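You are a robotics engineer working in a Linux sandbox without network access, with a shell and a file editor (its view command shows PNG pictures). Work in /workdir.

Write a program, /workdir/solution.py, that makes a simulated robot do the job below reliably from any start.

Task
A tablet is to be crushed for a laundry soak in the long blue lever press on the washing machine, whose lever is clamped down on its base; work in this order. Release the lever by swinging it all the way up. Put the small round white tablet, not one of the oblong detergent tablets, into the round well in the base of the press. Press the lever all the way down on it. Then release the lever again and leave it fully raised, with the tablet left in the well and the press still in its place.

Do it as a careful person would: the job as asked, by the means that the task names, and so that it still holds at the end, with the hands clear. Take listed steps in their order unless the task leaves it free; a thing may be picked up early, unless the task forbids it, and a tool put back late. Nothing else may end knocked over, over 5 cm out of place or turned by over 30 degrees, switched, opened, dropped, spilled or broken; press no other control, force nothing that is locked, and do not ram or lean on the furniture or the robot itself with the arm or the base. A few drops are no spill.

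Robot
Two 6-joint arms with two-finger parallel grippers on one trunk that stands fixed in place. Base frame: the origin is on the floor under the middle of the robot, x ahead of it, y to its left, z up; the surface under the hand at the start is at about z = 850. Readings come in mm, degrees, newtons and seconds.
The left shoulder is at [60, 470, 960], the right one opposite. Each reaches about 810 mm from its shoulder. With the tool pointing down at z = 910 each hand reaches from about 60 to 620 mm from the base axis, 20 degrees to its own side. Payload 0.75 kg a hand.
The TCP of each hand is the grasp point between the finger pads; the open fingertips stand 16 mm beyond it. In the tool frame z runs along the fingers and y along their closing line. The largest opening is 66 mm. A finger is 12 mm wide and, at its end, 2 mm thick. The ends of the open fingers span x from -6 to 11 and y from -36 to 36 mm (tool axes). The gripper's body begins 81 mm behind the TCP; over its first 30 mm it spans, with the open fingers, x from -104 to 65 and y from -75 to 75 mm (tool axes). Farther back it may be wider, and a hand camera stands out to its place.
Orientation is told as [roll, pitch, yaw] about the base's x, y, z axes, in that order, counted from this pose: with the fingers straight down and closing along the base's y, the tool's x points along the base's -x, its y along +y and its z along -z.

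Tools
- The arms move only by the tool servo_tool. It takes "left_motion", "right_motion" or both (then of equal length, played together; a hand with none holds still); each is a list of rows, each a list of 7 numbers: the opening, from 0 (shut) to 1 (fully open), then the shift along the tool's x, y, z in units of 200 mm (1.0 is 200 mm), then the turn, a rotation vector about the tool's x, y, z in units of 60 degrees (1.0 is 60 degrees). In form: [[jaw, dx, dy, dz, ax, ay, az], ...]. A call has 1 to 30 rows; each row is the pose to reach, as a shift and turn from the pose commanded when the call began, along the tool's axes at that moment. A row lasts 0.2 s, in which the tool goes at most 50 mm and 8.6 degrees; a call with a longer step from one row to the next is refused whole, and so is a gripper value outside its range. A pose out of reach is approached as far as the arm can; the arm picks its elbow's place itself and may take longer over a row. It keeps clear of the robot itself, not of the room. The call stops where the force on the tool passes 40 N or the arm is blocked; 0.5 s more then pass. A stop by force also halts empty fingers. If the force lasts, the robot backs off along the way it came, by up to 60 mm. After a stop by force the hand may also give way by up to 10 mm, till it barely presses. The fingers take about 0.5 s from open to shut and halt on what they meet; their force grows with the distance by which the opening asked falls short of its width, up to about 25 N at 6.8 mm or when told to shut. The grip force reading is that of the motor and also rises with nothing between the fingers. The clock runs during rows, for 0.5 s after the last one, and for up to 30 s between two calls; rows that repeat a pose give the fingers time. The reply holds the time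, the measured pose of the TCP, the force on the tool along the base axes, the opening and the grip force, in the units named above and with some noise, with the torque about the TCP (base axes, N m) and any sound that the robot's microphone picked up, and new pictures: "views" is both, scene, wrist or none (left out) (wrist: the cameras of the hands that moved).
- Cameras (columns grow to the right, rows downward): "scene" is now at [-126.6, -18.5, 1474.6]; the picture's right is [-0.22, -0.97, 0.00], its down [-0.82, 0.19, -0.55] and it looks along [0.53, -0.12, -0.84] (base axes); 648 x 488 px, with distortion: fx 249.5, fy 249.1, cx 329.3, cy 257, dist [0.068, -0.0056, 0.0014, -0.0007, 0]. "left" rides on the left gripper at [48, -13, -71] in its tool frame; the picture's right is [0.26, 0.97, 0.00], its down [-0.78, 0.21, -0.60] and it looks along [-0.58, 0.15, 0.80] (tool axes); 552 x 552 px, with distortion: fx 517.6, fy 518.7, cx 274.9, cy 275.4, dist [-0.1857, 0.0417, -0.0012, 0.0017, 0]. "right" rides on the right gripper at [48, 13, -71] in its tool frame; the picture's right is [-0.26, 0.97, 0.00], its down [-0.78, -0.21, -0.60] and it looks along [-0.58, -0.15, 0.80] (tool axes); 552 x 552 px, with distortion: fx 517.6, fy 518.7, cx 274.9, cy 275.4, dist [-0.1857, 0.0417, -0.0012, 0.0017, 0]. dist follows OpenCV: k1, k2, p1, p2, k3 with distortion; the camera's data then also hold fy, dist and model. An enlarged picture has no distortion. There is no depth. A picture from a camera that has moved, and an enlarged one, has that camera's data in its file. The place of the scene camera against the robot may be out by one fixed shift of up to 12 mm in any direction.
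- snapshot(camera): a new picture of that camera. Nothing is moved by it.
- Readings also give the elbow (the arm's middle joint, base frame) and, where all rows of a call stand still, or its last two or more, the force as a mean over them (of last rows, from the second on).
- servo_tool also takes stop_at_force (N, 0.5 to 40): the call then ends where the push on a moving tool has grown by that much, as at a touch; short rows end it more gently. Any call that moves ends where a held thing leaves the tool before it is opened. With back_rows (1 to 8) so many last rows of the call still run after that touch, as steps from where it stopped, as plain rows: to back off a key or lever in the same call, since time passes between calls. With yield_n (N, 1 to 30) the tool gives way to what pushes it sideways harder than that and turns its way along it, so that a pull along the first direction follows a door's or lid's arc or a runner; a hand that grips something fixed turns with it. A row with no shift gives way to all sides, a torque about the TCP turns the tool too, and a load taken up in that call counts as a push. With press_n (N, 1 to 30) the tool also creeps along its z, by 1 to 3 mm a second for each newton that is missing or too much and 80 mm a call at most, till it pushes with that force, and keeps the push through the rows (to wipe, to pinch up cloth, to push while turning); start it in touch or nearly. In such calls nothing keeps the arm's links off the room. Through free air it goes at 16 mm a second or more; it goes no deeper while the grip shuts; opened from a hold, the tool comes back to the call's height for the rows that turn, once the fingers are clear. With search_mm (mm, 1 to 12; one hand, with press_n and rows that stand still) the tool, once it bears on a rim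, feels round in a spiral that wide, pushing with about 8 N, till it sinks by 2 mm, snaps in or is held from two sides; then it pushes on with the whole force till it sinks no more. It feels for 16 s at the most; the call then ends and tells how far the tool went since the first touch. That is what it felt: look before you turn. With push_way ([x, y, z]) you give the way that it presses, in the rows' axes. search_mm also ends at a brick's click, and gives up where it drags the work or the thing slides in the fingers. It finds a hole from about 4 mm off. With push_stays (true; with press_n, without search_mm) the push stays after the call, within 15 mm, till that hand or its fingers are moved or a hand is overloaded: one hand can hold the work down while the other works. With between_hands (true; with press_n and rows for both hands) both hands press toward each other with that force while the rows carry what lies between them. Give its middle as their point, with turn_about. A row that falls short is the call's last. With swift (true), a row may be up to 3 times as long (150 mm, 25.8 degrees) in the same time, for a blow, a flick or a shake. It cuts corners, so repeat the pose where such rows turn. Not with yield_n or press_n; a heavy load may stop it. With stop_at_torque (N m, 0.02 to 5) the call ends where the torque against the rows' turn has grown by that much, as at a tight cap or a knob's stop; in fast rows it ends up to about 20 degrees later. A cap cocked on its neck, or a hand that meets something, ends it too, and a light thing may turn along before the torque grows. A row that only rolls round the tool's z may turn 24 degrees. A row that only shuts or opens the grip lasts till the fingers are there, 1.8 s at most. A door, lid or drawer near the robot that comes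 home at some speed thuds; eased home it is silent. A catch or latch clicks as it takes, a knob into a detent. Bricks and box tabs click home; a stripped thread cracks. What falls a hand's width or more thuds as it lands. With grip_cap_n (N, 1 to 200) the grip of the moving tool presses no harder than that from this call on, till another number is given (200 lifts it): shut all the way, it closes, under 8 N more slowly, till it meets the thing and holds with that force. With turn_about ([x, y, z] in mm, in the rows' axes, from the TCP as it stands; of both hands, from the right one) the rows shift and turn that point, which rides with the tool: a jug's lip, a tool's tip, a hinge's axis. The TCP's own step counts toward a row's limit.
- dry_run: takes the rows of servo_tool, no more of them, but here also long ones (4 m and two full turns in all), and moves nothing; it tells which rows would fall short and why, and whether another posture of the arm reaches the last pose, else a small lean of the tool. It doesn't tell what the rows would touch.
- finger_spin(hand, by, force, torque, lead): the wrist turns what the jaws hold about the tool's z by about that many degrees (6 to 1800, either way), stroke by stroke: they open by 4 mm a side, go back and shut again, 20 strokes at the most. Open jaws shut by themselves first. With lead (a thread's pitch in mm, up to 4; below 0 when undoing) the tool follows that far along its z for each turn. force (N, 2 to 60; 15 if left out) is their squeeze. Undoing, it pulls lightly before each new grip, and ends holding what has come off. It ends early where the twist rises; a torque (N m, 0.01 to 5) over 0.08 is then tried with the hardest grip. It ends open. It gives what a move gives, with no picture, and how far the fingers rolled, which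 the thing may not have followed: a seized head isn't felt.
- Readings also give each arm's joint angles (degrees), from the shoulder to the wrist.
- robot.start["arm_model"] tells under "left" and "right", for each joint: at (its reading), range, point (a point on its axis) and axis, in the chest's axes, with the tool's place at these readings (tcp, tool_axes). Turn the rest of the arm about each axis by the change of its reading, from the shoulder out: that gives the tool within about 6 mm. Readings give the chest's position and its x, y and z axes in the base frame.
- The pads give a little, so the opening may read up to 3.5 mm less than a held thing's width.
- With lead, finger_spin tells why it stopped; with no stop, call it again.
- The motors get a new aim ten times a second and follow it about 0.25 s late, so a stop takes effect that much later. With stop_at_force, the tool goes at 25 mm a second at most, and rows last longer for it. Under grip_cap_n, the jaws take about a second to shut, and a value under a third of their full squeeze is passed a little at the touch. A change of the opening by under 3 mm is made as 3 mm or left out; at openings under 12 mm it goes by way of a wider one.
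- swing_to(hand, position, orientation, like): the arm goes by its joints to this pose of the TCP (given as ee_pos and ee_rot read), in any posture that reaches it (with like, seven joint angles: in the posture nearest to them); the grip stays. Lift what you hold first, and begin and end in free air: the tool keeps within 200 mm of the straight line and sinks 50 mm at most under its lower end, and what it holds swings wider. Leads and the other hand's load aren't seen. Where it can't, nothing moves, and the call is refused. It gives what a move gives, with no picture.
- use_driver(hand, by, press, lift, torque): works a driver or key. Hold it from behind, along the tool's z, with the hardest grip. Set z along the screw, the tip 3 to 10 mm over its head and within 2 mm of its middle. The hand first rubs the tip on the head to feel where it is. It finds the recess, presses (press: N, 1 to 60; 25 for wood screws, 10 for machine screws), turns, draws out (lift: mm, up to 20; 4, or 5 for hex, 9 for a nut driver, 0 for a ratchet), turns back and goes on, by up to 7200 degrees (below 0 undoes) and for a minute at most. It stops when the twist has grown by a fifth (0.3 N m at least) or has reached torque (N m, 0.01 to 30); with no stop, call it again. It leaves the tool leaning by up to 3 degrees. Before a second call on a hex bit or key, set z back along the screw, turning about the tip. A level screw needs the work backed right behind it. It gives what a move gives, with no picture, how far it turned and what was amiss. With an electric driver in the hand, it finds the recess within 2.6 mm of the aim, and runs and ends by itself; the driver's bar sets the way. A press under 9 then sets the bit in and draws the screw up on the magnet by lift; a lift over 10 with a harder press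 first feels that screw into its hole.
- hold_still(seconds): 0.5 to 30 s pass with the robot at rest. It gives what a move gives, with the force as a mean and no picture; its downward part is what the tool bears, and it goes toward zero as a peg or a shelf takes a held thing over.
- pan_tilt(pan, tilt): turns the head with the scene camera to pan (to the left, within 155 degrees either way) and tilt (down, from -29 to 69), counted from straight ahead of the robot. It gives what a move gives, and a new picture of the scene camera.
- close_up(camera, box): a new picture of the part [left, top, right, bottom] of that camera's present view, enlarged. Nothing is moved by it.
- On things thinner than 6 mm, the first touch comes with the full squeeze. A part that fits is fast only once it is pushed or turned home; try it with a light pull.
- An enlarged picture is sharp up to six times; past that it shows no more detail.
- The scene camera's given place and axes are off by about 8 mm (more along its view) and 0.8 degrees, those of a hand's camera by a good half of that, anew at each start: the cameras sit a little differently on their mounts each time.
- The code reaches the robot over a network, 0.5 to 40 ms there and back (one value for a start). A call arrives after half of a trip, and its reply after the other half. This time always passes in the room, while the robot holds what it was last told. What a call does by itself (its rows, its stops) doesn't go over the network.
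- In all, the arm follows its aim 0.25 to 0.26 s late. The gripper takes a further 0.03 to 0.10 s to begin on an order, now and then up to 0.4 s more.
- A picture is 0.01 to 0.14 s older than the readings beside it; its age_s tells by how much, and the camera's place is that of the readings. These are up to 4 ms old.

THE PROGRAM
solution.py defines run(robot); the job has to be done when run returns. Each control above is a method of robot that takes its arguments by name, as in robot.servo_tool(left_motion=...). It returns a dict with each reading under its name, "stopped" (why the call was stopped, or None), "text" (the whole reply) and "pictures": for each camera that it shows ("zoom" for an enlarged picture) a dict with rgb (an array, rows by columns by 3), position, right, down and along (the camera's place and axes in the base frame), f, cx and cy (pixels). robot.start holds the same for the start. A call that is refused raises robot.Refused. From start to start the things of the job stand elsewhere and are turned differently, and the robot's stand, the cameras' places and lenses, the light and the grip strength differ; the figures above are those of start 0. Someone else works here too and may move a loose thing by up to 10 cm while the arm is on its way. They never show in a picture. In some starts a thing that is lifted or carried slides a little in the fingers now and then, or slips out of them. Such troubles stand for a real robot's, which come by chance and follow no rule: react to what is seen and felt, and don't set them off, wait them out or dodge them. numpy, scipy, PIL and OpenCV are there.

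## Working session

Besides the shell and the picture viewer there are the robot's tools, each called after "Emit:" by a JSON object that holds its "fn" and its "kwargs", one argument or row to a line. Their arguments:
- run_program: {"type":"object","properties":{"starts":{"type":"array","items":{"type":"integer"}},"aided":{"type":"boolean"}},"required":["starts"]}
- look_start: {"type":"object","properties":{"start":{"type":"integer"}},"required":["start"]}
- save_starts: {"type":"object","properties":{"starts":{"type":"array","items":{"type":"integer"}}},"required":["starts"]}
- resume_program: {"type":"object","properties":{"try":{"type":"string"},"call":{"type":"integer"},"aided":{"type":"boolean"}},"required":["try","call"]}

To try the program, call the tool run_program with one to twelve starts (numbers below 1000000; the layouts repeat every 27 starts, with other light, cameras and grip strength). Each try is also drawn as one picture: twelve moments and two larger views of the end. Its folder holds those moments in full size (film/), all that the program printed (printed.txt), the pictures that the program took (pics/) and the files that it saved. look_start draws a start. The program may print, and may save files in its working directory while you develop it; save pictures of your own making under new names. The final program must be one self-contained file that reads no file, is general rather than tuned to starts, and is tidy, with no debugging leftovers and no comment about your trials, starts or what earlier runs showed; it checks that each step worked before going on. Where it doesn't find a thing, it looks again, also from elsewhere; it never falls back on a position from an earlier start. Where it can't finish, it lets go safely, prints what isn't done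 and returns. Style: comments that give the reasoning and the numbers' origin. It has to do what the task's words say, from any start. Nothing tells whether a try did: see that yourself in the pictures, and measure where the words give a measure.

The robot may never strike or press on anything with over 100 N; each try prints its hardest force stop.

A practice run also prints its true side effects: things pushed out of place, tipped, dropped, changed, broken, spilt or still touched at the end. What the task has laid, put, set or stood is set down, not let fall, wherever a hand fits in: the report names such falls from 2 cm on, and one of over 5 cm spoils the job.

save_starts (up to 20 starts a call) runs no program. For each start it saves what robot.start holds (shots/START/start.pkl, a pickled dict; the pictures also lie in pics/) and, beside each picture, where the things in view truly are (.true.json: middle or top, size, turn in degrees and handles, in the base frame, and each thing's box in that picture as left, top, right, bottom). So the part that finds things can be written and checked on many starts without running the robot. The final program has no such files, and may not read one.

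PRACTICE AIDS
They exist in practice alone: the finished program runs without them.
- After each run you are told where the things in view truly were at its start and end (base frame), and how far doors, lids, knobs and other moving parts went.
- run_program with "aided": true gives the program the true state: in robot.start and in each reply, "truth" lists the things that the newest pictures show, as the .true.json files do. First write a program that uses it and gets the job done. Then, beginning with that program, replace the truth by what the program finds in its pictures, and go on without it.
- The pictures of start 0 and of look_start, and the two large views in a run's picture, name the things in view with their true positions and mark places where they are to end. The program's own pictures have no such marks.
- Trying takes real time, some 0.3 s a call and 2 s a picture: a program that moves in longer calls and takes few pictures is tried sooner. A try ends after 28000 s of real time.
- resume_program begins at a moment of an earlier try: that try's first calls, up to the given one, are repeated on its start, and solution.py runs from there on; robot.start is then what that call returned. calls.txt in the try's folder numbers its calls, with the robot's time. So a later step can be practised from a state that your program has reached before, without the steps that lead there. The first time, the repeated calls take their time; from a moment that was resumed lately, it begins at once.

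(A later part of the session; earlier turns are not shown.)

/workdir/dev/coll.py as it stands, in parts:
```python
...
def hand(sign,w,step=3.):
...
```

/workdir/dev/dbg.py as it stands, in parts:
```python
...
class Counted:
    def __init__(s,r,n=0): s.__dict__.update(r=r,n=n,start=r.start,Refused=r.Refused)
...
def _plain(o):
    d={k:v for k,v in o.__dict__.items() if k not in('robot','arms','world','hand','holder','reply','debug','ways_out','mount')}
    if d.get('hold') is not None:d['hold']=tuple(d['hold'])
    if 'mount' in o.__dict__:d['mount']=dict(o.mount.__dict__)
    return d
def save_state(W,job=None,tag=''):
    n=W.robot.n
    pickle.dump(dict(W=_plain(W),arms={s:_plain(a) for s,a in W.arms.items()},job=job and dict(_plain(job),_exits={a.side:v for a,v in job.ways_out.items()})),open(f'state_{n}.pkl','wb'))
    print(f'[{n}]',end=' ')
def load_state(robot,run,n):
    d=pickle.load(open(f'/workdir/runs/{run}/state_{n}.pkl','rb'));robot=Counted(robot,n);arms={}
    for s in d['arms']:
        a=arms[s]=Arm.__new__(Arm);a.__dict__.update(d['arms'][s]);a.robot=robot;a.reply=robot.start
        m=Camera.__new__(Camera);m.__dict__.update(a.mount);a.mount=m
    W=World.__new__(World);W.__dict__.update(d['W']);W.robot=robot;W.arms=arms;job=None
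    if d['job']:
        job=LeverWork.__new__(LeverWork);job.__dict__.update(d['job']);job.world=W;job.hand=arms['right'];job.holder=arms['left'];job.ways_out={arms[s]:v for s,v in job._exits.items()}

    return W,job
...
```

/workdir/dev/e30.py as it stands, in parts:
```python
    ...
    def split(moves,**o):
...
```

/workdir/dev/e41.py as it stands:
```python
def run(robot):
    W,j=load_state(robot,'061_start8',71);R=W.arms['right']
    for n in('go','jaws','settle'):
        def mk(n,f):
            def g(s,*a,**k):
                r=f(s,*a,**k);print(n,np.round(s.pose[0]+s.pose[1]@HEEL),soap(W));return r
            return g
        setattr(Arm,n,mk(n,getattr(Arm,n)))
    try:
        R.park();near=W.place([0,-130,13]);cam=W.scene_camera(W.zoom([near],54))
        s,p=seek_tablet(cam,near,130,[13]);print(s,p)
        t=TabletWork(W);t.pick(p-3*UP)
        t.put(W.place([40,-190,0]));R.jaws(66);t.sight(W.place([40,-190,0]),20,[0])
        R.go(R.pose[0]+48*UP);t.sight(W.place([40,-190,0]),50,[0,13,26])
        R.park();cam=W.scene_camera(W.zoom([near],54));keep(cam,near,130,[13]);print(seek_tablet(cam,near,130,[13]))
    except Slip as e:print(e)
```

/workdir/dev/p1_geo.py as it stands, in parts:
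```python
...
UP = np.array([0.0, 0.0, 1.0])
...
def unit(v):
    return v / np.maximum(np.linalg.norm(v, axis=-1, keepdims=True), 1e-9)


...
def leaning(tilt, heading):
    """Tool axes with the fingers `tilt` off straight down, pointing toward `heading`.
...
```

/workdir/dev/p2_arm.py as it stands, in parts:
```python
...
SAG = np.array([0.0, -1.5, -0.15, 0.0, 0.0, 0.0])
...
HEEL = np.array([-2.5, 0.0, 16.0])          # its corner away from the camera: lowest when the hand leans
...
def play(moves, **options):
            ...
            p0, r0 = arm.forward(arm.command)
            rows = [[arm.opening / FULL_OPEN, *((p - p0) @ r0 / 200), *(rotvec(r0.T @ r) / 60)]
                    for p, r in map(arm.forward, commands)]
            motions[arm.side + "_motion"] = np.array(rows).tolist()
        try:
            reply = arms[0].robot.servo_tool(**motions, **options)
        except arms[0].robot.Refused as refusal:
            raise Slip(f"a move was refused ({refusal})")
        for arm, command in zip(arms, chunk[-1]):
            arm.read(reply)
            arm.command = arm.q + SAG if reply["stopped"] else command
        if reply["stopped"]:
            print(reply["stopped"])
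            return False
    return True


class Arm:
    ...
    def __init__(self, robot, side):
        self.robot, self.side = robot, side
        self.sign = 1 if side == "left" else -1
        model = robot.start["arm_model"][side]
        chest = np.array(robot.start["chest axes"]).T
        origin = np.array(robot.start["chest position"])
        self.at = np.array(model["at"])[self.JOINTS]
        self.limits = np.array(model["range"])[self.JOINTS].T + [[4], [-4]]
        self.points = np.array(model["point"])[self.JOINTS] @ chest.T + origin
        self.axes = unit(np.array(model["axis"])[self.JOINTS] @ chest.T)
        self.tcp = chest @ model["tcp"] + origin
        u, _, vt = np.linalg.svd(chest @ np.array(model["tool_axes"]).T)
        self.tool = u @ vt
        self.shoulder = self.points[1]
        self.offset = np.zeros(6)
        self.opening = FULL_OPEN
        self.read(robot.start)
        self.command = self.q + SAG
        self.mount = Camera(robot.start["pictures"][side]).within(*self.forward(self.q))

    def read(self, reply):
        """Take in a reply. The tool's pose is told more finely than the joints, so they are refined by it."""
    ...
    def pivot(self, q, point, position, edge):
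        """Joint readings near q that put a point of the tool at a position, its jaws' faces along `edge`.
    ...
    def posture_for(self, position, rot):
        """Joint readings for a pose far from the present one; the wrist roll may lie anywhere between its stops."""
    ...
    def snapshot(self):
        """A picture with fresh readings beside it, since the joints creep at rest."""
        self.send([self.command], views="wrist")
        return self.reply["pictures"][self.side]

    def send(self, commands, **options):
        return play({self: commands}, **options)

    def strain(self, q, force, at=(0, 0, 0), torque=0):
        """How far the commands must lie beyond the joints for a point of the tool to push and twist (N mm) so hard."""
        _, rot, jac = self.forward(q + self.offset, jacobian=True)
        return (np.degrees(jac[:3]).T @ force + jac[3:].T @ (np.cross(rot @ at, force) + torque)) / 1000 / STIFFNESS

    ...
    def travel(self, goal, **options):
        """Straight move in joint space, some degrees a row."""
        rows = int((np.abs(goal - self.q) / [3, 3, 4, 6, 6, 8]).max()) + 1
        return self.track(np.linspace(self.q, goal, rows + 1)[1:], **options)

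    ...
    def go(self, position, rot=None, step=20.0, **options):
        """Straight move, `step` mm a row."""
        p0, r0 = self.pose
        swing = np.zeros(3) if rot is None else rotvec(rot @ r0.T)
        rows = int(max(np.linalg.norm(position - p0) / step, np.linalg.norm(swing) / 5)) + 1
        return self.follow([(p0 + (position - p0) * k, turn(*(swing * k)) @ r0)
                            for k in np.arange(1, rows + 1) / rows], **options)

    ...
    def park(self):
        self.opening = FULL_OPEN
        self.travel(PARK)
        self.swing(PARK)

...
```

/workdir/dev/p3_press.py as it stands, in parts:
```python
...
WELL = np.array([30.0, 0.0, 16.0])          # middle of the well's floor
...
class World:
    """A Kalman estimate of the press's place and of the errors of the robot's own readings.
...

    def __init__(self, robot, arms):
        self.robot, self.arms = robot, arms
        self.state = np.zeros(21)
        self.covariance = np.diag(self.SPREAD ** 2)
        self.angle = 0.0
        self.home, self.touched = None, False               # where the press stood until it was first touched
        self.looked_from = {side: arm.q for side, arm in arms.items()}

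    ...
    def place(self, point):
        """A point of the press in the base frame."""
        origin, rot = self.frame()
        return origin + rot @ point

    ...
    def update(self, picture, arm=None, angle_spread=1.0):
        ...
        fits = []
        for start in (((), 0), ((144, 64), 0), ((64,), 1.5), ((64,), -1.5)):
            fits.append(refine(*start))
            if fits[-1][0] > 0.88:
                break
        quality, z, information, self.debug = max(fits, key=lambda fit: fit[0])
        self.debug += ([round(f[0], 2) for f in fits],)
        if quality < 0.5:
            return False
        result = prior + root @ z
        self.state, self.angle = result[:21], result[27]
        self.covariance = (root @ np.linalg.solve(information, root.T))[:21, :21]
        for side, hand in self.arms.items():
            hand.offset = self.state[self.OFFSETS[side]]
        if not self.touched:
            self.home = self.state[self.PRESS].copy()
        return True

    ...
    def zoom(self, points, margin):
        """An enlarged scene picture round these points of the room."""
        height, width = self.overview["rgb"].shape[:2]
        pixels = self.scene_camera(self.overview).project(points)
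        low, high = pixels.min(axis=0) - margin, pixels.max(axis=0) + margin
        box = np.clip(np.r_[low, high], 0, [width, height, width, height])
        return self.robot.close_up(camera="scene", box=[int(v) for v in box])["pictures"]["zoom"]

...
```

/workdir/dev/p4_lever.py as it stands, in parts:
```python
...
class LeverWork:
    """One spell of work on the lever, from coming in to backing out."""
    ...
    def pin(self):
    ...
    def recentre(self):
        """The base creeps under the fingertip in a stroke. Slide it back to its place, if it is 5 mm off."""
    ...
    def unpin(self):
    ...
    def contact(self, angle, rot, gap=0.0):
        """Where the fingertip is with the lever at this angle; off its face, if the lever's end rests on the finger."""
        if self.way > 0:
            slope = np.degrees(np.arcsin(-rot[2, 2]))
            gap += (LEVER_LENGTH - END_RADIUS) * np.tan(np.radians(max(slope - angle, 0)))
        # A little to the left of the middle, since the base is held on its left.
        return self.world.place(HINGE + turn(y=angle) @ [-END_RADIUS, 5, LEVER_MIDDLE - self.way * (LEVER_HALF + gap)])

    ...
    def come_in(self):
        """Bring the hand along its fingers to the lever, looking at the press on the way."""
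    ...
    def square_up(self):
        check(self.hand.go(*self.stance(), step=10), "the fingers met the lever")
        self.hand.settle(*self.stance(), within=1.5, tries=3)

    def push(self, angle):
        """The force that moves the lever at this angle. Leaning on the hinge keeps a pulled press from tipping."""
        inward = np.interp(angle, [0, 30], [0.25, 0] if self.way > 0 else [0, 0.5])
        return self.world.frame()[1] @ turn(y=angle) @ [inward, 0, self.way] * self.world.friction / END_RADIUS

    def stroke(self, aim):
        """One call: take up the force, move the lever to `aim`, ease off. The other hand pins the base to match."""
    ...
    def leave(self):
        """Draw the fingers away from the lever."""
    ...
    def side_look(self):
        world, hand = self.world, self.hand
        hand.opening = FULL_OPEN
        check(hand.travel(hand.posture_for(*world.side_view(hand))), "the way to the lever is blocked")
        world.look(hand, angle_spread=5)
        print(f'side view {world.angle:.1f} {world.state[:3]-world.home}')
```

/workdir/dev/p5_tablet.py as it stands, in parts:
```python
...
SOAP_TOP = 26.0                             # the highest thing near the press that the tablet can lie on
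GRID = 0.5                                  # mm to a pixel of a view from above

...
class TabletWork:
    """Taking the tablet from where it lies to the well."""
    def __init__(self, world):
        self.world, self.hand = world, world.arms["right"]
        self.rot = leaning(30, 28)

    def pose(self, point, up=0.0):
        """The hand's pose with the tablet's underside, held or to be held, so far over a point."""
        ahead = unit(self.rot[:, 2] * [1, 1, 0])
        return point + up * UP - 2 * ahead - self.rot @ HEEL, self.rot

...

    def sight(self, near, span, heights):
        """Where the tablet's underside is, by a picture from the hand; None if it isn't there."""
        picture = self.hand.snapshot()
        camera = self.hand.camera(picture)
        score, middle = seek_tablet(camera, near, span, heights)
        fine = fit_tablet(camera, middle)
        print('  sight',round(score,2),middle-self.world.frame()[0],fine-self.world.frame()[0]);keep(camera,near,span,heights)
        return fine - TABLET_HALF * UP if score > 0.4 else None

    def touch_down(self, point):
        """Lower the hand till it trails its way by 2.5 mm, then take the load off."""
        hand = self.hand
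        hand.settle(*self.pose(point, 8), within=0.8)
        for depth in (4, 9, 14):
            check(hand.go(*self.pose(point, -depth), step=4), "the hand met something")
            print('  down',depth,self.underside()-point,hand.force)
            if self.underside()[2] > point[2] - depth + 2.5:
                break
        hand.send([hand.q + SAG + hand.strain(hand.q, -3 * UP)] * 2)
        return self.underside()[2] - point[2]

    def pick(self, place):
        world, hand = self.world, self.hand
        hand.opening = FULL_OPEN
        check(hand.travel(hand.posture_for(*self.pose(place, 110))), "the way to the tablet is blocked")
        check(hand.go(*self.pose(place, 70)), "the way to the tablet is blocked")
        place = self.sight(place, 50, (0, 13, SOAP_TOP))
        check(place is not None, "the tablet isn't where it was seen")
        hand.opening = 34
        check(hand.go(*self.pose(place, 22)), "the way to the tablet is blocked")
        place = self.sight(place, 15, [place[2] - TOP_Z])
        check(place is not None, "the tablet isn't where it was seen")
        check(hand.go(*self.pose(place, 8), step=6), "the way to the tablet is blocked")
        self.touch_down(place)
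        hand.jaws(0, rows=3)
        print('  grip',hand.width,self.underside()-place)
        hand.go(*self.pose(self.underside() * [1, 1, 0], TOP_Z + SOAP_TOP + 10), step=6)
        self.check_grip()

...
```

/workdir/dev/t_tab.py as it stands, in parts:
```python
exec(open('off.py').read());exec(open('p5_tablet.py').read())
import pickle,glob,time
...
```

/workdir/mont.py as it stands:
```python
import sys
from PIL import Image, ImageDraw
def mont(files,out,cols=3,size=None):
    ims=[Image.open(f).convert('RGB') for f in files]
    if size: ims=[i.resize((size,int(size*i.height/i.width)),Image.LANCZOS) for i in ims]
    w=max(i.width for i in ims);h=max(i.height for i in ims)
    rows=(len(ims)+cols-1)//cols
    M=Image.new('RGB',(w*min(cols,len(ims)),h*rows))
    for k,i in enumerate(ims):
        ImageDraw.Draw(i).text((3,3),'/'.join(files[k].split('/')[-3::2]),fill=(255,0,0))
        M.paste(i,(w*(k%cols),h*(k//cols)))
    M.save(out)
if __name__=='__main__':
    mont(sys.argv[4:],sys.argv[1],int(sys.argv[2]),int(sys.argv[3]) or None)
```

View /tmp/m.png

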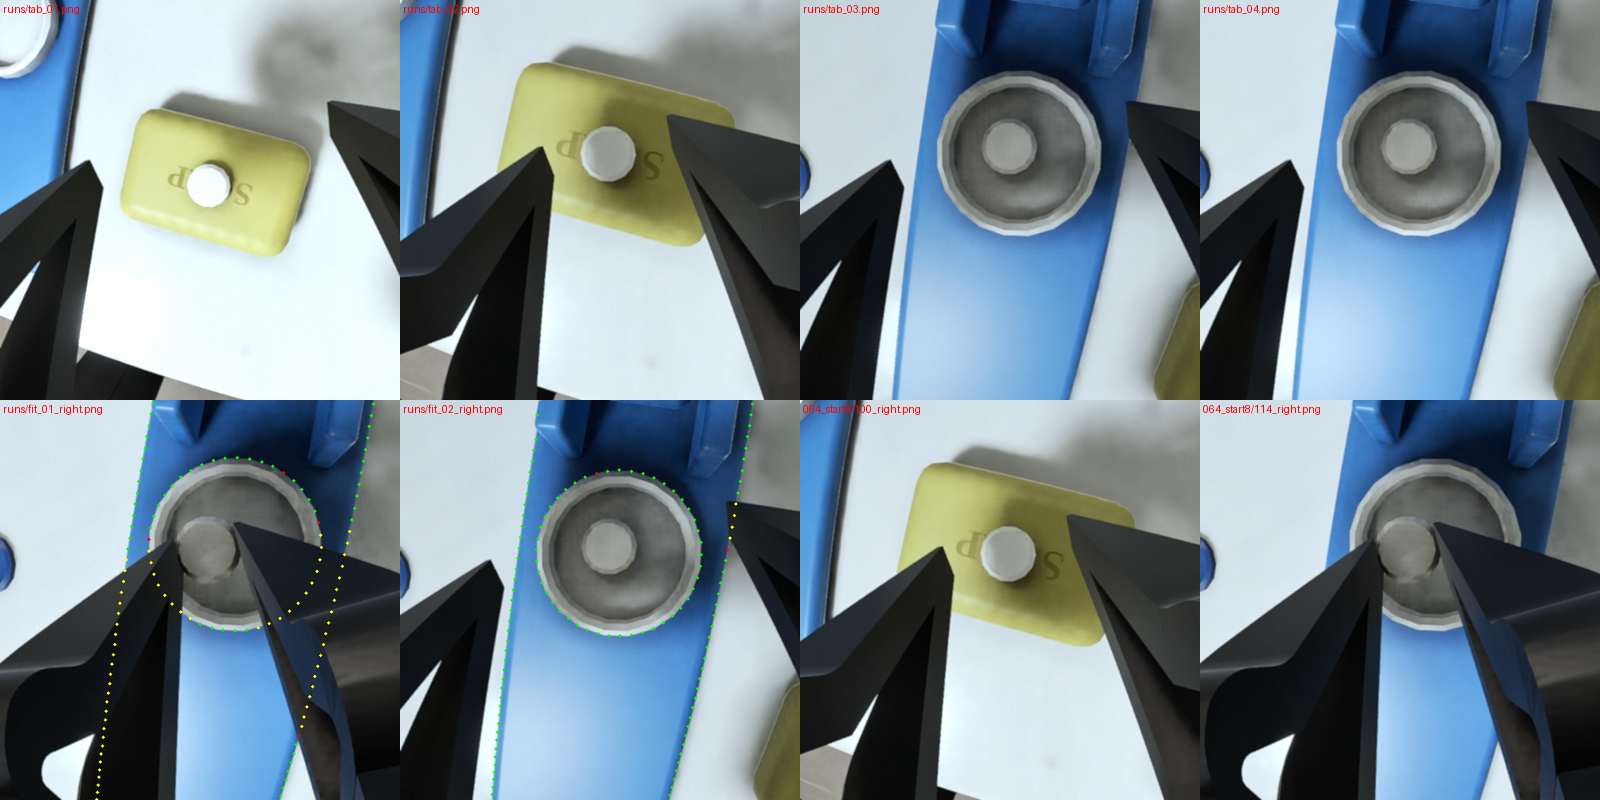

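```bash
cd /workdir/dev; python - <<'E'
s=open('p5_tablet.py').read()
s=s.replace('''        self.rot = leaning(30, 28)

''','''
''')
a=s.index('        ahead = unit(self.rot');b=s.index('    def sight')
s=s[:a]+'''        x, y, _ = point - self.hand.shoulder
        rot = leaning(30, np.degrees(np.arctan2(y, x)) - 18)    # in line with the arm, the wrist roll is at its stop
        return point + up * UP - rot @ GRIP, rot

    def underside(self):
        position, rot = self.hand.pose
        return position + rot @ GRIP

'''+s[b:]
s=s.replace('GRID = 0.5 ','GRIP = HEEL + [1.7, 0, 1.0]                 # under the held tablet\'s middle: level with the heel, 2 mm ahead\nGRID = 0.5 ')
s=s.replace("hand.send([hand.q + SAG + hand.strain(hand.q, -3 * UP)] * 2)","hand.send([hand.q + SAG + hand.strain(hand.q, 3 * UP)] * 2)      # within the joints' friction")
s=s.replace("hand.opening = 34","hand.opening = 32")
open('p5_tablet.py','w').write(s)
E
./mk.sh p1_geo.py p2_arm.py p3_press.py p4_lever.py p5_tablet.py dbg.py e41.py
```

```text
(no output)
```

Emit:
{"fn": "resume_program", "kwargs": {
  "try": "061_start8",
  "call": 71,
  "aided": true
}}

```text
start 8: the program ran to its end; ended at 157 s after 53 calls; force stops 0; side effects: none; picture: runs/066_start8/film.png
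truly, at the start (base frame, mm): crusher lever middle [487.0, 3.0, 885.0], turned to 0.0 degrees (shut -100.0, open 0.0); tablet middle [480.0, -117.0, 879.0], turned 90.0 degrees; pill crusher top [520.0, 3.0, 863.0], turned -90.0 degrees; gall soap bar middle [480.0, -117.0, 863.0], turned 90.0 degrees; button middle [500.0, 103.0, 852.0], turned 90.0 degrees; pill crusher middle [490.0, 3.0, 872.0], turned -90.0 degrees; washing machine program dial middle [349.0, -115.0, 776.0], turned to -0.0 degrees (shut 0.0, open 315.0); washing machine soap drawer middle [440.0, 66.0, 770.0], slid to 0.0 (shut 0.0, open 200.0); tumble dryer start button middle [337.0, 255.0, 760.0], slid to -0.0 (shut 0.0, open 2.0); washing machine power button middle [357.0, -270.0, 760.0], slid to -0.0 (shut 0.0, open 2.0)
truly, at the end (base frame, mm): crusher lever middle [593.0, 9.0, 968.0], turned to -98.3 degrees (shut -100.0, open 0.0); tablet middle [557.0, -179.0, 853.0], turned 81.0 degrees; pill crusher top [532.0, 5.0, 863.0], turned -86.0 degrees; button middle [500.0, 103.0, 852.0], turned 90.0 degrees; pill crusher middle [502.0, 3.0, 872.0], turned -86.0 degrees; dosing cup middle [650.0, 143.0, 880.0], turned 90.0 degrees; cleaning cloth middle [518.0, 352.0, 853.0], its own corners [[629.0, 238.0, 854.0], [634.0, 455.0, 853.0], [414.0, 462.0, 854.0], [409.0, 244.0, 853.0]], 100% lying open; washing machine soap drawer middle [440.0, 66.0, 770.0], slid to 0.0 (shut 0.0, open 200.0); gall soap bar middle [482.0, -118.0, 863.0], turned 90.0 degrees; sponge middle [550.0, -330.0, 866.0]; bottle cap middle [750.0, 23.0, 1063.0], turned -90.0 degrees; laundry liquid bottle middle [750.0, 23.0, 959.0], turned -90.0 degrees; washing machine program dial middle [349.0, -115.0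, 776.0], turned to -0.0 degrees (shut 0.0, open 315.0); face cloth middle [777.0, 352.0, 853.0], its own corners [[877.0, 249.0, 853.0], [882.0, 446.0, 854.0], [684.0, 452.0, 854.0], [678.0, 255.0, 854.0]], 100% lying open; washing machine power button middle [357.0, -270.0, 760.0], slid to -0.0 (shut 0.0, open 2.0); tumble dryer program dial middle [328.0, 515.0, 776.0], turned to -0.0 degrees (shut 0.0, open 315.0)
truly, parts that move: crusher lever turns from -100 (shut) to 0 (open) degrees: 0 at the start, -98.3 to 0 on the way, -98.3 at the end; washing machine program dial turns from 0 (shut) to 315 (open) degrees: -0 at the start, -0 to -0 on the way, -0 at the end; washing machine soap drawer slides from 0 (shut) to 200 (open) mm: 0 at the start, 0 to 0 on the way, 0 at the end; tumble dryer start button slides from 0 (shut) to 2 (open) mm: -0 at the start, -0 to -0 on the way, -0 at the end; washing machine power button slides from 0 (shut) to 2 (open) mm: -0 at the start, -0 to -0 on the way, -0 at the end; tumble dryer program dial turns from 0 (shut) to 315 (open) degrees: -0 at the start, -0 to -0 on the way, -0 at the end; spray bottle trigger turns from 0 (shut) to 20 (open) degrees: -0 at the start, -0 to -0 on the way, -0 at the end
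0.7381152655453139 [ 495.5 -112.3  866. ]
go [ 492. -113.  931.] tabl[480.0, -117.0, 879.0] gall[480.0, -117.0, 863.0]
  sight 0.8 [ -21.2 -125.1   29. ] [ -20.9 -125.4   30.1]
go [ 480. -115.  898.] tabl[480.0, -117.0, 879.0] gall[480.0, -117.0, 863.0]
  sight 0.77 [ -21.4 -124.9   30.1] [ -21.5 -125.3   29.9]
go [ 479. -114.  885.] tabl[480.0, -117.0, 879.0] gall[480.0, -117.0, 863.0]
settle [ 479. -113.  887.] tabl[480.0, -117.0, 879.0] gall[480.0, -117.0, 863.0]
go [ 478. -113.  876.] tabl[481.0, -116.0, 879.0] gall[481.0, -116.0, 863.0]
  down 4 [-0.5 -0.6 -0.6] [2.  2.3 8.5]
jaws [ 478. -113.  876.] tabl[481.0, -117.0, 879.0] gall[482.0, -118.0, 863.0]
  grip 16.2 [-0.8 -0.5 -0.5]
go [ 477. -114.  885.] tabl[480.0, -117.0, 887.0] gall[482.0, -118.0, 863.0]
go [ 553. -174.  884.] tabl[556.0, -179.0, 886.0] gall[482.0, -118.0, 863.0]
settle [ 555. -173.  858.] tabl[558.0, -179.0, 860.0] gall[482.0, -118.0, 863.0]
go [ 555. -174.  851.] tabl[557.0, -179.0, 853.0] gall[482.0, -118.0, 863.0]
  down 4 [-0.4 -0.5  0.9] [-12.3  -8.3   8.5]
jaws [ 555. -174.  851.] tabl[557.0, -179.0, 853.0] gall[482.0, -118.0, 863.0]
go [ 554. -175.  874.] tabl[557.0, -179.0, 853.0] gall[482.0, -118.0, 863.0]
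jaws [ 555. -174.  875.] tabl[557.0, -179.0, 853.0] gall[482.0, -118.0, 863.0]
  sight 0.35 [  57.4 -185.8    3. ] [  57.4 -185.8    3. ]
go [ 554. -174.  922.] tabl[557.0, -179.0, 853.0] gall[482.0, -118.0, 863.0]
  sight 0.59 [  56.4 -186.3    3. ] [  56.3 -186.    -6.2]
(np.float64(0.4955958953205474), array([ 547. , -168.3,  866. ]))
```

```bash
cd /workdir; rm /tmp/m.png; python mont.py /tmp/m.png 3 520 runs/066_start8/tab_0[345].png
```

```text
(no output)
```

View /tmp/m.png

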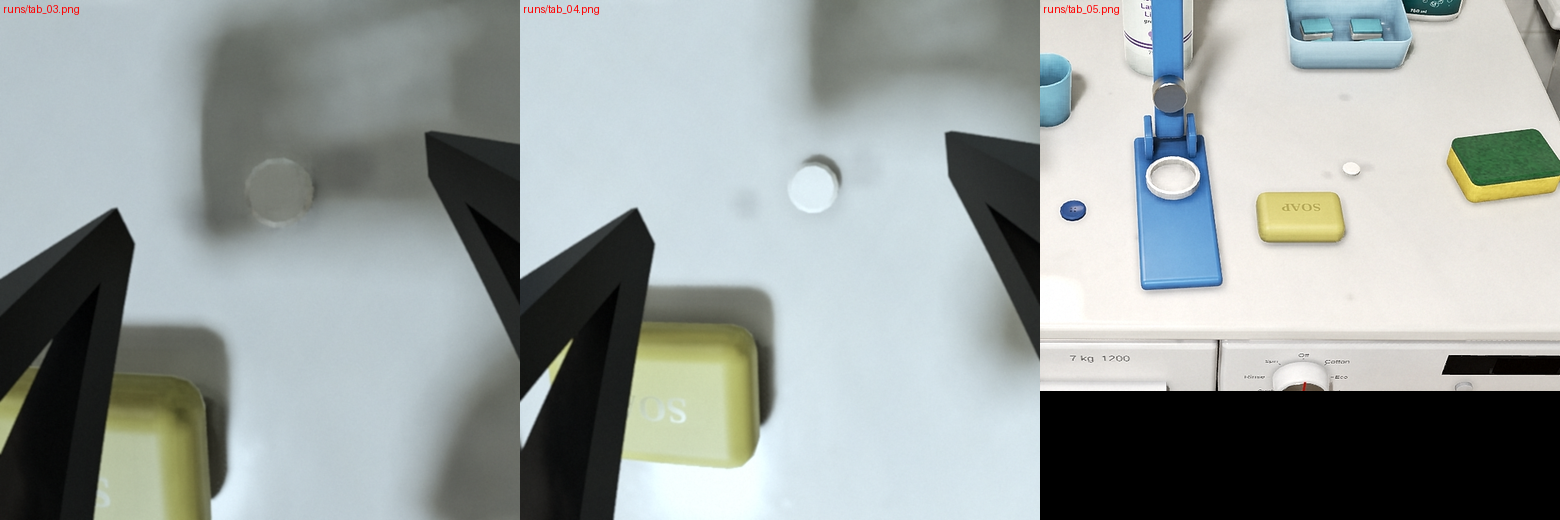

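```bash
cd /workdir/dev; cat > e42.py <<'E'
def run(robot):
    W,j=load_state(robot,'064_start8',113)
    try:
        j=LeverWork(W,0);j.pin();j.recentre();j.come_in();save_state(W,j)
        for a in(72,38,-3):j.square_up();save_state(W,j);j.stroke(a);print([l for l in j.hand.reply['text'].split('\n') if 'sound' in l or 'hear' in l or 'micro' in l])
        save_state(W,j);j.leave();j.unpin();j.side_look();save_state(W,j)
    except Slip as e:print(e)
E
./mk.sh p1_geo.py p2_arm.py p3_press.py p4_lever.py p5_tablet.py dbg.py e42.py
```

```text
(no output)
```

Emit:
{"fn": "resume_program", "kwargs": {
  "try": "064_start8",
  "call": 113,
  "aided": true
}}

```text
start 8: the program ran to its end; ended at 213 s after 39 calls; force stops 1, the hardest at 51 N; side effects: tablet broken; picture: runs/067_start8/film.png
truly, at the start (base frame, mm): crusher lever middle [487.0, 3.0, 885.0], turned to 0.0 degrees (shut -100.0, open 0.0); tablet middle [480.0, -117.0, 879.0], turned 90.0 degrees; pill crusher top [520.0, 3.0, 863.0], turned -90.0 degrees; gall soap bar middle [480.0, -117.0, 863.0], turned 90.0 degrees; button middle [500.0, 103.0, 852.0], turned 90.0 degrees; pill crusher middle [490.0, 3.0, 872.0], turned -90.0 degrees; washing machine program dial middle [349.0, -115.0, 776.0], turned to -0.0 degrees (shut 0.0, open 315.0); washing machine soap drawer middle [440.0, 66.0, 770.0], slid to 0.0 (shut 0.0, open 200.0); tumble dryer start button middle [337.0, 255.0, 760.0], slid to -0.0 (shut 0.0, open 2.0); washing machine power button middle [357.0, -270.0, 760.0], slid to -0.0 (shut 0.0, open 2.0)
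truly, at the end (base frame, mm): crusher lever middle [487.0, 4.0, 901.0], turned to -10.7 degrees (shut -100.0, open 0.0); tablet middle [-10673.0, 58746.0, -59997.0], turned 90.0 degrees; pill crusher top [518.0, 5.0, 863.0], turned -88.0 degrees; pill crusher middle [488.0, 4.0, 872.0], turned -88.0 degrees; button middle [500.0, 103.0, 852.0], turned 90.0 degrees; washing machine soap drawer middle [440.0, 66.0, 770.0], slid to 0.0 (shut 0.0, open 200.0); gall soap bar middle [478.0, -109.0, 863.0], turned 90.0 degrees; dosing cup middle [650.0, 143.0, 880.0], turned 90.0 degrees; washing machine program dial middle [349.0, -115.0, 776.0], turned to -0.0 degrees (shut 0.0, open 315.0); laundry liquid bottle middle [750.0, 23.0, 959.0], turned -90.0 degrees; bottle cap middle [750.0, 23.0, 1063.0], turned -90.0 degrees; cleaning cloth middle [518.0, 352.0, 853.0], its own corners [[629.0, 238.0, 854.0], [634.0, 455.0, 853.0], [414.0, 462.0, 854.0], [409.0, 244.0, 853.0]], 100% lying open; detergent tablet middle [791.0, -167.0, 861.0], turned 96.0 degrees; tablet tub middle [770.0, -197.0, 872.0], turned 90.0 degrees; sponge middle [550.0, -330.0, 866.0]; detergent tablet middle [791.0, -227.0, 861.0], turned 90.0 degrees
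truly, parts that move: crusher lever turns from -100 (shut) to 0 (open) degrees: 0 at the start, -98.8 to 0 on the way, -10.7 at the end; washing machine program dial turns from 0 (shut) to 315 (open) degrees: -0 at the start, -0 to -0 on the way, -0 at the end; washing machine soap drawer slides from 0 (shut) to 200 (open) mm: 0 at the start, 0 to 0 on the way, 0 at the end; tumble dryer start button slides from 0 (shut) to 2 (open) mm: -0 at the start, -0 to -0 on the way, -0 at the end; washing machine power button slides from 0 (shut) to 2 (open) mm: -0 at the start, -0 to -0 on the way, -0 at the end; tumble dryer program dial turns from 0 (shut) to 315 (open) degrees: -0 at the start, -0 to -0 on the way, -0 at the end; spray bottle trigger turns from 0 (shut) to 20 (open) degrees: -0 at the start, -0 to -0 on the way, -0 at the end; washer tap turns from 0 (shut) to 90 (open) degrees: 90 at the start, 90 to 90 on the way, 90 at the end
 pin [48.7 27.5 12.7]
  drag [-11.6   2.7] [-13.6   2.7  -0.1] L-98.7 P491,2/4
[137] [140] 97>72 f3300 H[-1.7 -0.8 -0.1] d[-0.1 -0.1 -0.1 -0.4  0.3  0.2] L-73.5 P489,2/3
[]
[146] 72>38 f3300 H[-1.   0.2  0.2] d[-0.1  0.  -0.2 -0.5 -0.1  0.1] L-37.5 P488,2/3
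[]
[150] stopped in row 14 (right hand): the force on the tool passed its limit at 51 N (the readings are from after the stop); the commanded pose is now the measured one
38>-3 f3300 H[0.5 0.9 0. ] d[-1.7 -2.6 -0.8  2.9  1.  -2.9] L-10.7 P488,4/2
a stroke was stopped
```

View /workdir/runs/067_start8/film.png

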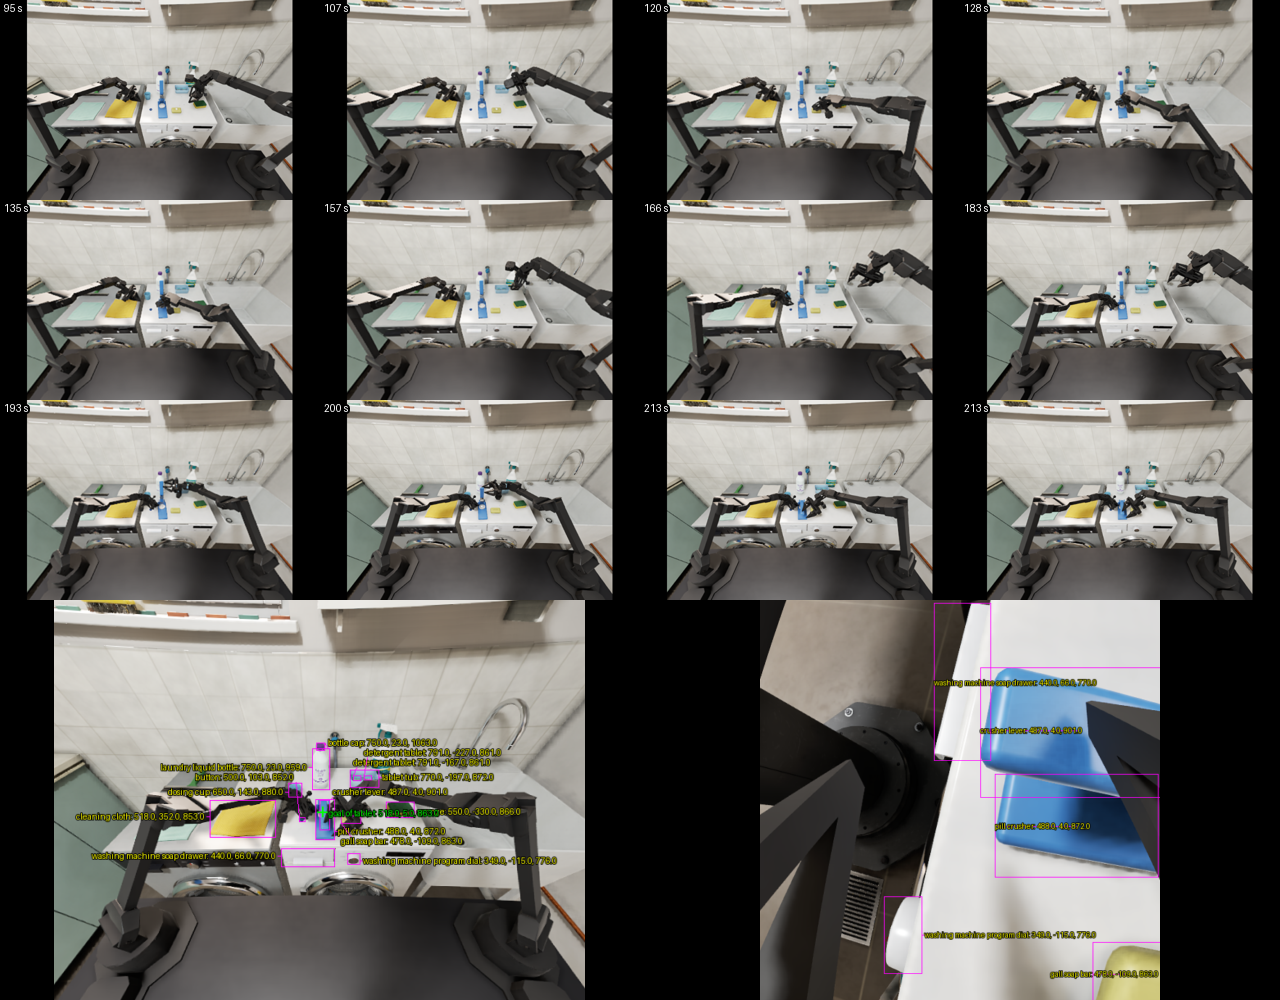

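```bash
cd /workdir; tail -5 runs/067_start8/calls.txt | cut -c1-300; ls runs/067_start8 runs/067_start8/film; cat start0/pics/000_scene.json | head -c 1500; ls start0 start0/pics
```

```text
148 207.4 s snapshot
149 208.6 s servo_tool
150 209.5 s servo_tool
151 212.8 s servo_tool
152 212.8 s snapshot
runs/067_start8:
calls.txt
film
film.png
fit_01_left.png
fit_02_left.png
fit_03_right.png
fit_04_right.png
look_01.pkl
look_02.pkl
look_03.pkl
look_04.pkl
pics
printed.txt
solution.py
state_137.pkl
state_140.pkl
state_146.pkl
state_150.pkl

runs/067_start8/film:
00_95s.png
01_107s.png
02_120s.png
03_128s.png
04_135s.png
05_157s.png
06_166s.png
07_183s.png
08_193s.png
09_200s.png
10_213s.png
11_213s.png
{"position": [-126.6, -18.5, 1474.6], "right": [-0.2245, -0.9745, 0.0], "down": [-0.8151, 0.1878, -0.5481], "along": [0.5341, -0.1231, -0.8364], "f": 249.5, "cx": 329.3, "cy": 257.0, "fy": 249.1, "dist": [0.068, -0.0056, 0.0014, -0.0007, 0], "model": "radial", "age_s": 0.116}start0:
pics

start0/pics:
000_left.json
000_left.png
000_right.json
000_right.png
000_scene.json
000_scene.png
```

```bash
cd /workdir/dev; cat > e43.py <<'E'
def run(robot):
    W,j=load_state(robot,'067_start8',150);R=j.hand
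    def truth():
        T=W.robot.snapshot(camera='scene')['truth']
        return ' '.join(f"{t['name']}:{t.get('now',t.get('centre'))}" for t in T if 'lever' in t['name'] or t['name'].startswith('tablet') and 'tub' not in t['name'] or 'piece' in t['name'])
    try:
        j.stroke(14);print(truth())
        q=R.pivot(R.q,j.tip,j.contact(10,R.pose[1]),UP)
        for f in(0,10,16,20,23,26,29,32,35,38):
            ok=R.send([q+SAG+R.strain(q,f*unit(j.push(10)),j.tip)]*3)
            print(f,R.force,R.q-q,truth(),[l for l in R.reply['text'].split('\n') if ':' not in l or 'sound' in l or 'hear' in l or 'micro' in l])
            if not ok:print(R.reply['text']);break
        R.send([R.q+SAG]*2);print(truth())
        j.leave();j.unpin();j.side_look();save_state(W,j)
        j=LeverWork(W,100);j.pin();j.come_in()
        for a in(38,66,92):j.square_up();j.stroke(a)
        j.leave();j.unpin();j.side_look();R.park();W.arms['left'].park();t=TabletWork(W);R.travel(R.posture_for(*t.pose(W.place(WELL),40)));t.sight(W.place(WELL),20,[13])
        print(W.robot.snapshot(camera='right')['truth'])
        Image.fromarray(W.zoom([W.place(WELL)],25)['rgb']).save('z.png');save_state(W)
    except Slip as e:print(e)
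    print('-'*2500)
E
./mk.sh p1_geo.py p2_arm.py p3_press.py p4_lever.py p5_tablet.py dbg.py e43.py
```

```text
(no output)
```

Emit:
{"fn": "resume_program", "kwargs": {
  "try": "067_start8",
  "call": 150,
  "aided": true
}}

```text
start 8: the program ran to its end; ended at 257 s after 48 calls; force stops 1, the hardest at 40 N; side effects: tablet broken; picture: runs/068_start8/film.png
truly, at the start (base frame, mm): crusher lever middle [487.0, 3.0, 885.0], turned to 0.0 degrees (shut -100.0, open 0.0); tablet middle [480.0, -117.0, 879.0], turned 90.0 degrees; pill crusher top [520.0, 3.0, 863.0], turned -90.0 degrees; gall soap bar middle [480.0, -117.0, 863.0], turned 90.0 degrees; button middle [500.0, 103.0, 852.0], turned 90.0 degrees; pill crusher middle [490.0, 3.0, 872.0], turned -90.0 degrees; washing machine program dial middle [349.0, -115.0, 776.0], turned to -0.0 degrees (shut 0.0, open 315.0); washing machine soap drawer middle [440.0, 66.0, 770.0], slid to 0.0 (shut 0.0, open 200.0); tumble dryer start button middle [337.0, 255.0, 760.0], slid to -0.0 (shut 0.0, open 2.0); washing machine power button middle [357.0, -270.0, 760.0], slid to -0.0 (shut 0.0, open 2.0)
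truly, at the end (base frame, mm): crusher lever middle [486.0, 2.0, 900.0], turned to -10.4 degrees (shut -100.0, open 0.0); pill crusher top [517.0, 4.0, 863.0], turned -87.0 degrees; pill crusher middle [487.0, 2.0, 872.0], turned -87.0 degrees; button middle [500.0, 103.0, 852.0], turned 90.0 degrees; washing machine soap drawer middle [440.0, 66.0, 770.0], slid to 0.0 (shut 0.0, open 200.0); gall soap bar middle [478.0, -109.0, 863.0], turned 90.0 degrees; washing machine program dial middle [349.0, -115.0, 776.0], turned to -0.0 degrees (shut 0.0, open 315.0); dosing cup middle [650.0, 143.0, 880.0], turned 90.0 degrees; sponge middle [550.0, -330.0, 866.0]; laundry liquid bottle middle [750.0, 23.0, 959.0], turned -90.0 degrees; cleaning cloth middle [518.0, 352.0, 853.0], its own corners [[629.0, 238.0, 854.0], [634.0, 455.0, 853.0], [414.0, 462.0, 854.0], [409.0, 244.0, 853.0]], 100% lying open; bottle cap middle [750.0, 23.0, 1063.0], turned -90.0 degrees; tablet tub middle [770.0, -197.0, 872.0], turned 90.0 degrees; detergent tablet middle [791.0, -167.0, 861.0], turned 96.0 degrees; detergent tablet middle [791.0, -227.0, 861.0], turned 90.0 degrees; spray bottle trigger middle [857.0, -261.0, 1075.0], turned to -0.0 degrees (shut 0.0, open 20.0)
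truly, parts that move: crusher lever turns from -100 (shut) to 0 (open) degrees: 0 at the start, -98.8 to 0 on the way, -10.4 at the end; washing machine program dial turns from 0 (shut) to 315 (open) degrees: -0 at the start, -0 to -0 on the way, -0 at the end; washing machine soap drawer slides from 0 (shut) to 200 (open) mm: 0 at the start, 0 to 0 on the way, 0 at the end; tumble dryer start button slides from 0 (shut) to 2 (open) mm: -0 at the start, -0 to -0 on the way, -0 at the end; washing machine power button slides from 0 (shut) to 2 (open) mm: -0 at the start, -0 to -0 on the way, -0 at the end; tumble dryer program dial turns from 0 (shut) to 315 (open) degrees: -0 at the start, -0 to -0 on the way, -0 at the end; washer tap turns from 0 (shut) to 90 (open) degrees: 90 at the start, 90 to 90 on the way, 90 at the end; spray bottle trigger turns from 0 (shut) to 20 (open) degrees: -0 at the start, -0 to -0 on the way, -0 at the end
--------------------------------------------------------------------------------------------------------------------------------------------------------------------------------------------------------------------------------------------------------------------------------------------------------------------------------------------------------------------------------------------------------------------------------------------------------------------------------------------------------------------------------------------------------------------------------------------------------------------------------------------------------------------------------------------------------------------------------------------------------------------------------------------------------------------------------------------------------------------------------------------------------------------------------------------------------------------------------------------------------------------------------------------------------------------------------------------------------------------------------------------------------------------------------------------------------------------------------------------------------------------------------------------------------------------------------------------------------------------------------------------------------------------------------------------------------------------------------------------------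-------------------------------------------------------------------------------------------------------------------------------------------------------------------------------------------------------------------------------------------------------------------------------------------------------------------------------------------------------------------------------------------------------------------------------------------------------------------------------------------------------------------------------------------------------------------------------------------------------------------------------------------------------------------------------------------------------------------------------------------------------------------------------------------------------------------------------------------------------------------------------------------------------------------------------------------------------------------------------------------------------------------------------------------------------------------------------------------------
```

```bash
cd /workdir; head -n -1 runs/068*/printed.txt; rm /tmp/m.png; python mont.py /tmp/m.png 2 552 runs/068_start8/tab_01.png runs/068_start8/z.png
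```

```text
38>14 f3300 H[-0.4  0.3  0. ] d[-0.1 -0.3 -0.  -0.4 -0.1 -0.2] L-15.2 P488,2/3
crusher lever:-15.2
0 [9.7 3.4 6.5] [-0.6 -0.7 -0.6  1.1 -0.  -1.2] crusher lever:-14.7 []
10 [-3.1 -4.5 13.6] [-0.6 -0.8 -0.6  0.4 -0.5 -1.1] crusher lever:-14.7 []
16 [ 1.5 -1.3 21.1] [-0.7 -0.9 -0.6 -0.2 -0.6 -0.8] crusher lever:-14.4 []
20 [-2.4 -4.2 22.8] [-0.7 -0.8 -0.8 -0.9 -0.6 -0.2] crusher lever:-13.8 []
23 [-2.3 -5.1 23. ] [-0.7 -0.6 -0.7 -1.4 -0.5  0.2] crusher lever:-12.4 []
26 [ 9.7  3.8 27.9] [-0.7 -0.4 -0.7 -1.7 -0.4  0.3] crusher lever:-11.4 []
29 [ 9.7  4.6 30.4] [-0.6 -0.4 -0.4 -1.8 -0.7  0.3] crusher lever:-10.8 []
32 [ 2.1 -0.7 31.5] [-0.6 -0.3 -0.5 -1.9 -0.6  0.3] crusher lever:-10.5 []
35 [-0.1 -1.7 33.2] [-0.6 -0.2 -0.5 -2.1 -0.6  0.4] crusher lever:-9.7 ['heard: crash']
38 [ 8.4  4.6 38.7] [-0.6 -0.2 -0.4 -2.1 -0.7  0.4] crusher lever:-9.6 []
stopped in row 2 (right hand): the force on the tool passed its limit at 40 N (the readings are from after the stop); the commanded pose is now the measured one
crusher lever:-9.5
side view 10.4 [-8.5  3.5  5.3]
[182]  pin [-39.4  18.8  26.6]
the fingertip isn't on the baseTraceback (most recent call last):
  File "/workdir/mont.py", line 14, in <module>
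    mont(sys.argv[4:],sys.argv[1],int(sys.argv[2]),int(sys.argv[3]) or None)
    ~~~~^^^^^^^^^^^^^^^^^^^^^^^^^^^^^^^^^^^^^^^^^^^^^^^^^^^^^^^^^^^^^^^^^^^^
  File "/workdir/mont.py", line 4, in mont
    ims=[Image.open(f).convert('RGB') for f in files]
         ~~~~~~~~~~^^^
    fp = builtins.open(filename, "rb")
FileNotFoundError: [Errno 2] No such file or directory: 'runs/068_start8/tab_01.png'
```

View /tmp/m.png

```text
The path /tmp/m.png does not exist. Please provide a valid path.
```

```bash
cd /workdir; ls runs/068_start8; python mont.py /tmp/m.png 3 500 runs/068_start8/fit_0*.png; python - <<'E'
from PIL import Image
im=Image.open('/workdir/runs/068_start8/film.png');m=Image.open('/tmp/m.png')
o=Image.new('RGB',(1500,900));o.paste(m,(0,0));o.paste(im.crop((0,600,1280,1000)),(0,500));o.save('/tmp/m.png')
E
```

```text
calls.txt
film
film.png
fit_01_right.png
fit_02_left.png
fit_03_left.png
look_01.pkl
look_02.pkl
look_03.pkl
pics
printed.txt
solution.py
state_182.pkl
```

View /tmp/m.png

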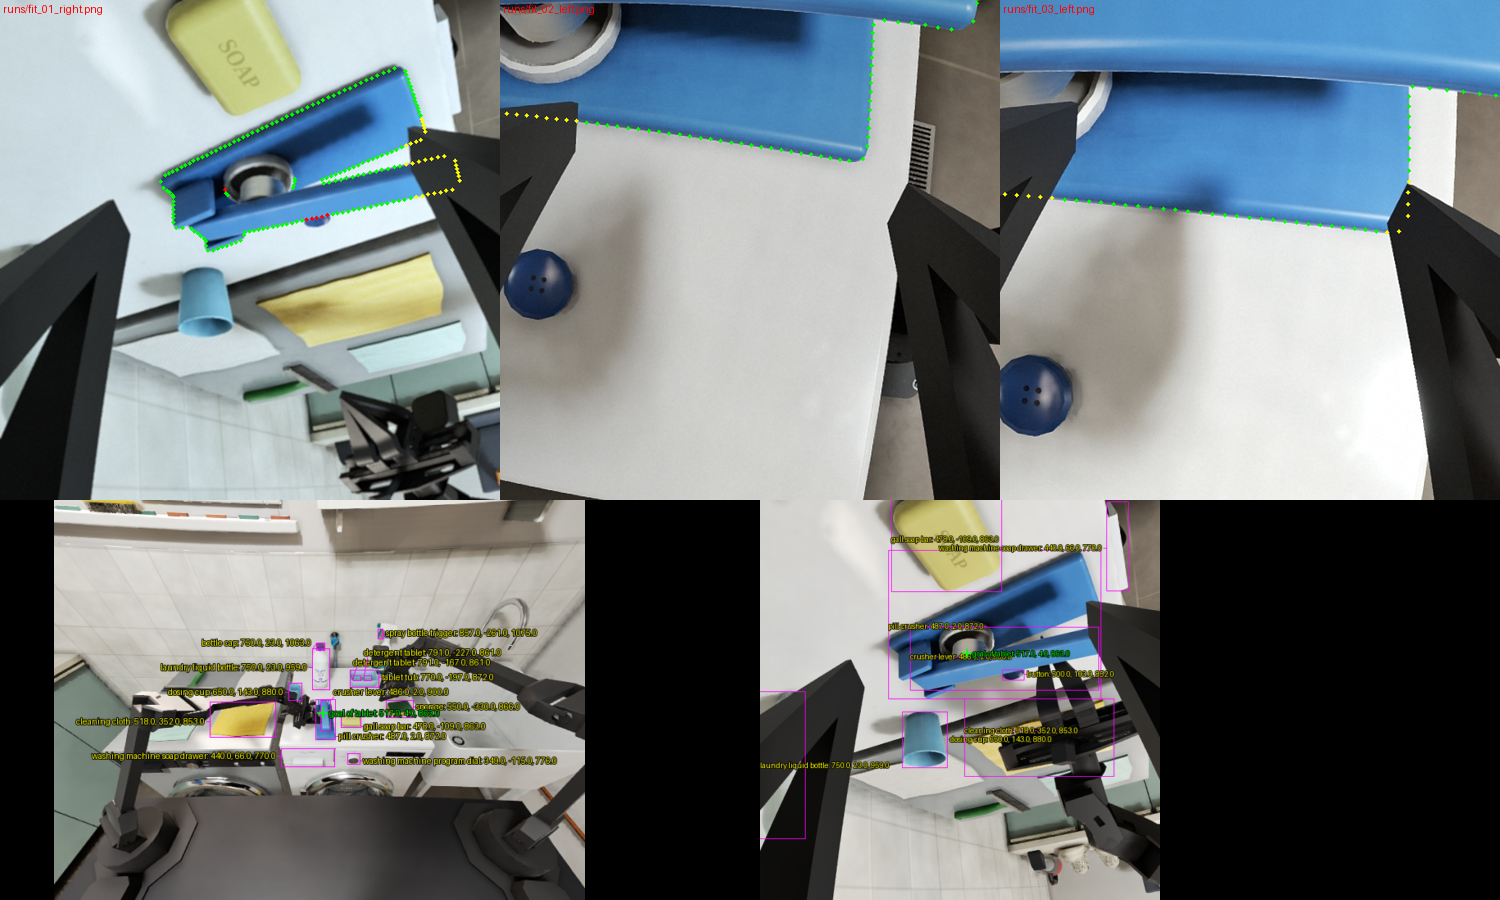

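```bash
cd /workdir/dev; python - <<'E'
s=open('p2_arm.py').read()
old=s[s.index("        for arm, command in zip(arms, chunk[-1]):"):s.index("            return False\n    return True")]
s=s.replace(old,'''        for arm, command in zip(arms, chunk[-1]):
            arm.command = command
        for arm in (arms[0], arms[0].other):
            arm.read(reply)
            if reply["stopped"]:            # a stop resets the commands of both arms, moving or not
                arm.command = arm.q + SAG
        if reply["stopped"]:
            print(reply["stopped"])
''')
s=s.replace("        self.robot, self.side = robot, side\n        self.sign","        self.robot, self.side, self.other = robot, side, None\n        self.sign")
open('p2_arm.py','w').write(s)
s=open('p3_press.py').read()
s=s.replace("""    def __init__(self, robot, arms):
        self.robot, self.arms = robot, arms
""","""    def __init__(self, robot, arms):
        self.robot, self.arms = robot, arms
        arms["left"].other, arms["right"].other = arms["right"], arms["left"]
""")
open('p3_press.py','w').write(s)
s=open('dbg.py').read()
s=s.replace("'ways_out','mount')","'ways_out','mount','other')").replace("    W=World.__new__(World)","    arms['left'].other,arms['right'].other=arms['right'],arms['left']\n    W=World.__new__(World)")
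open('dbg.py','w').write(s)
E
cat > e44.py <<'E'
def run(robot):
    W,j=load_state(robot,'068_start8',182);R=j.hand;j.holder.park()
    try:
        j=LeverWork(W,100);j.pin();j.come_in()
        for a in(38,66,92,106):j.square_up();j.stroke(a)
        j.leave();j.unpin();j.side_look();R.park();W.arms['left'].park();t=TabletWork(W);R.travel(R.posture_for(*t.pose(W.place(WELL),110)));R.go(*t.pose(W.place(WELL),25));t.sight(W.place(WELL),20,[13])
        print([t['name'] for t in W.robot.snapshot(camera='right')['truth']])
        R.go(*t.pose(W.place(WELL),110));R.park()
        Image.fromarray(W.zoom([W.place(WELL)],25)['rgb']).save('z.png');save_state(W)
    except Slip as e:print(e)
E
./mk.sh p1_geo.py p2_arm.py p3_press.py p4_lever.py p5_tablet.py dbg.py e44.py
```

```text
(no output)
```

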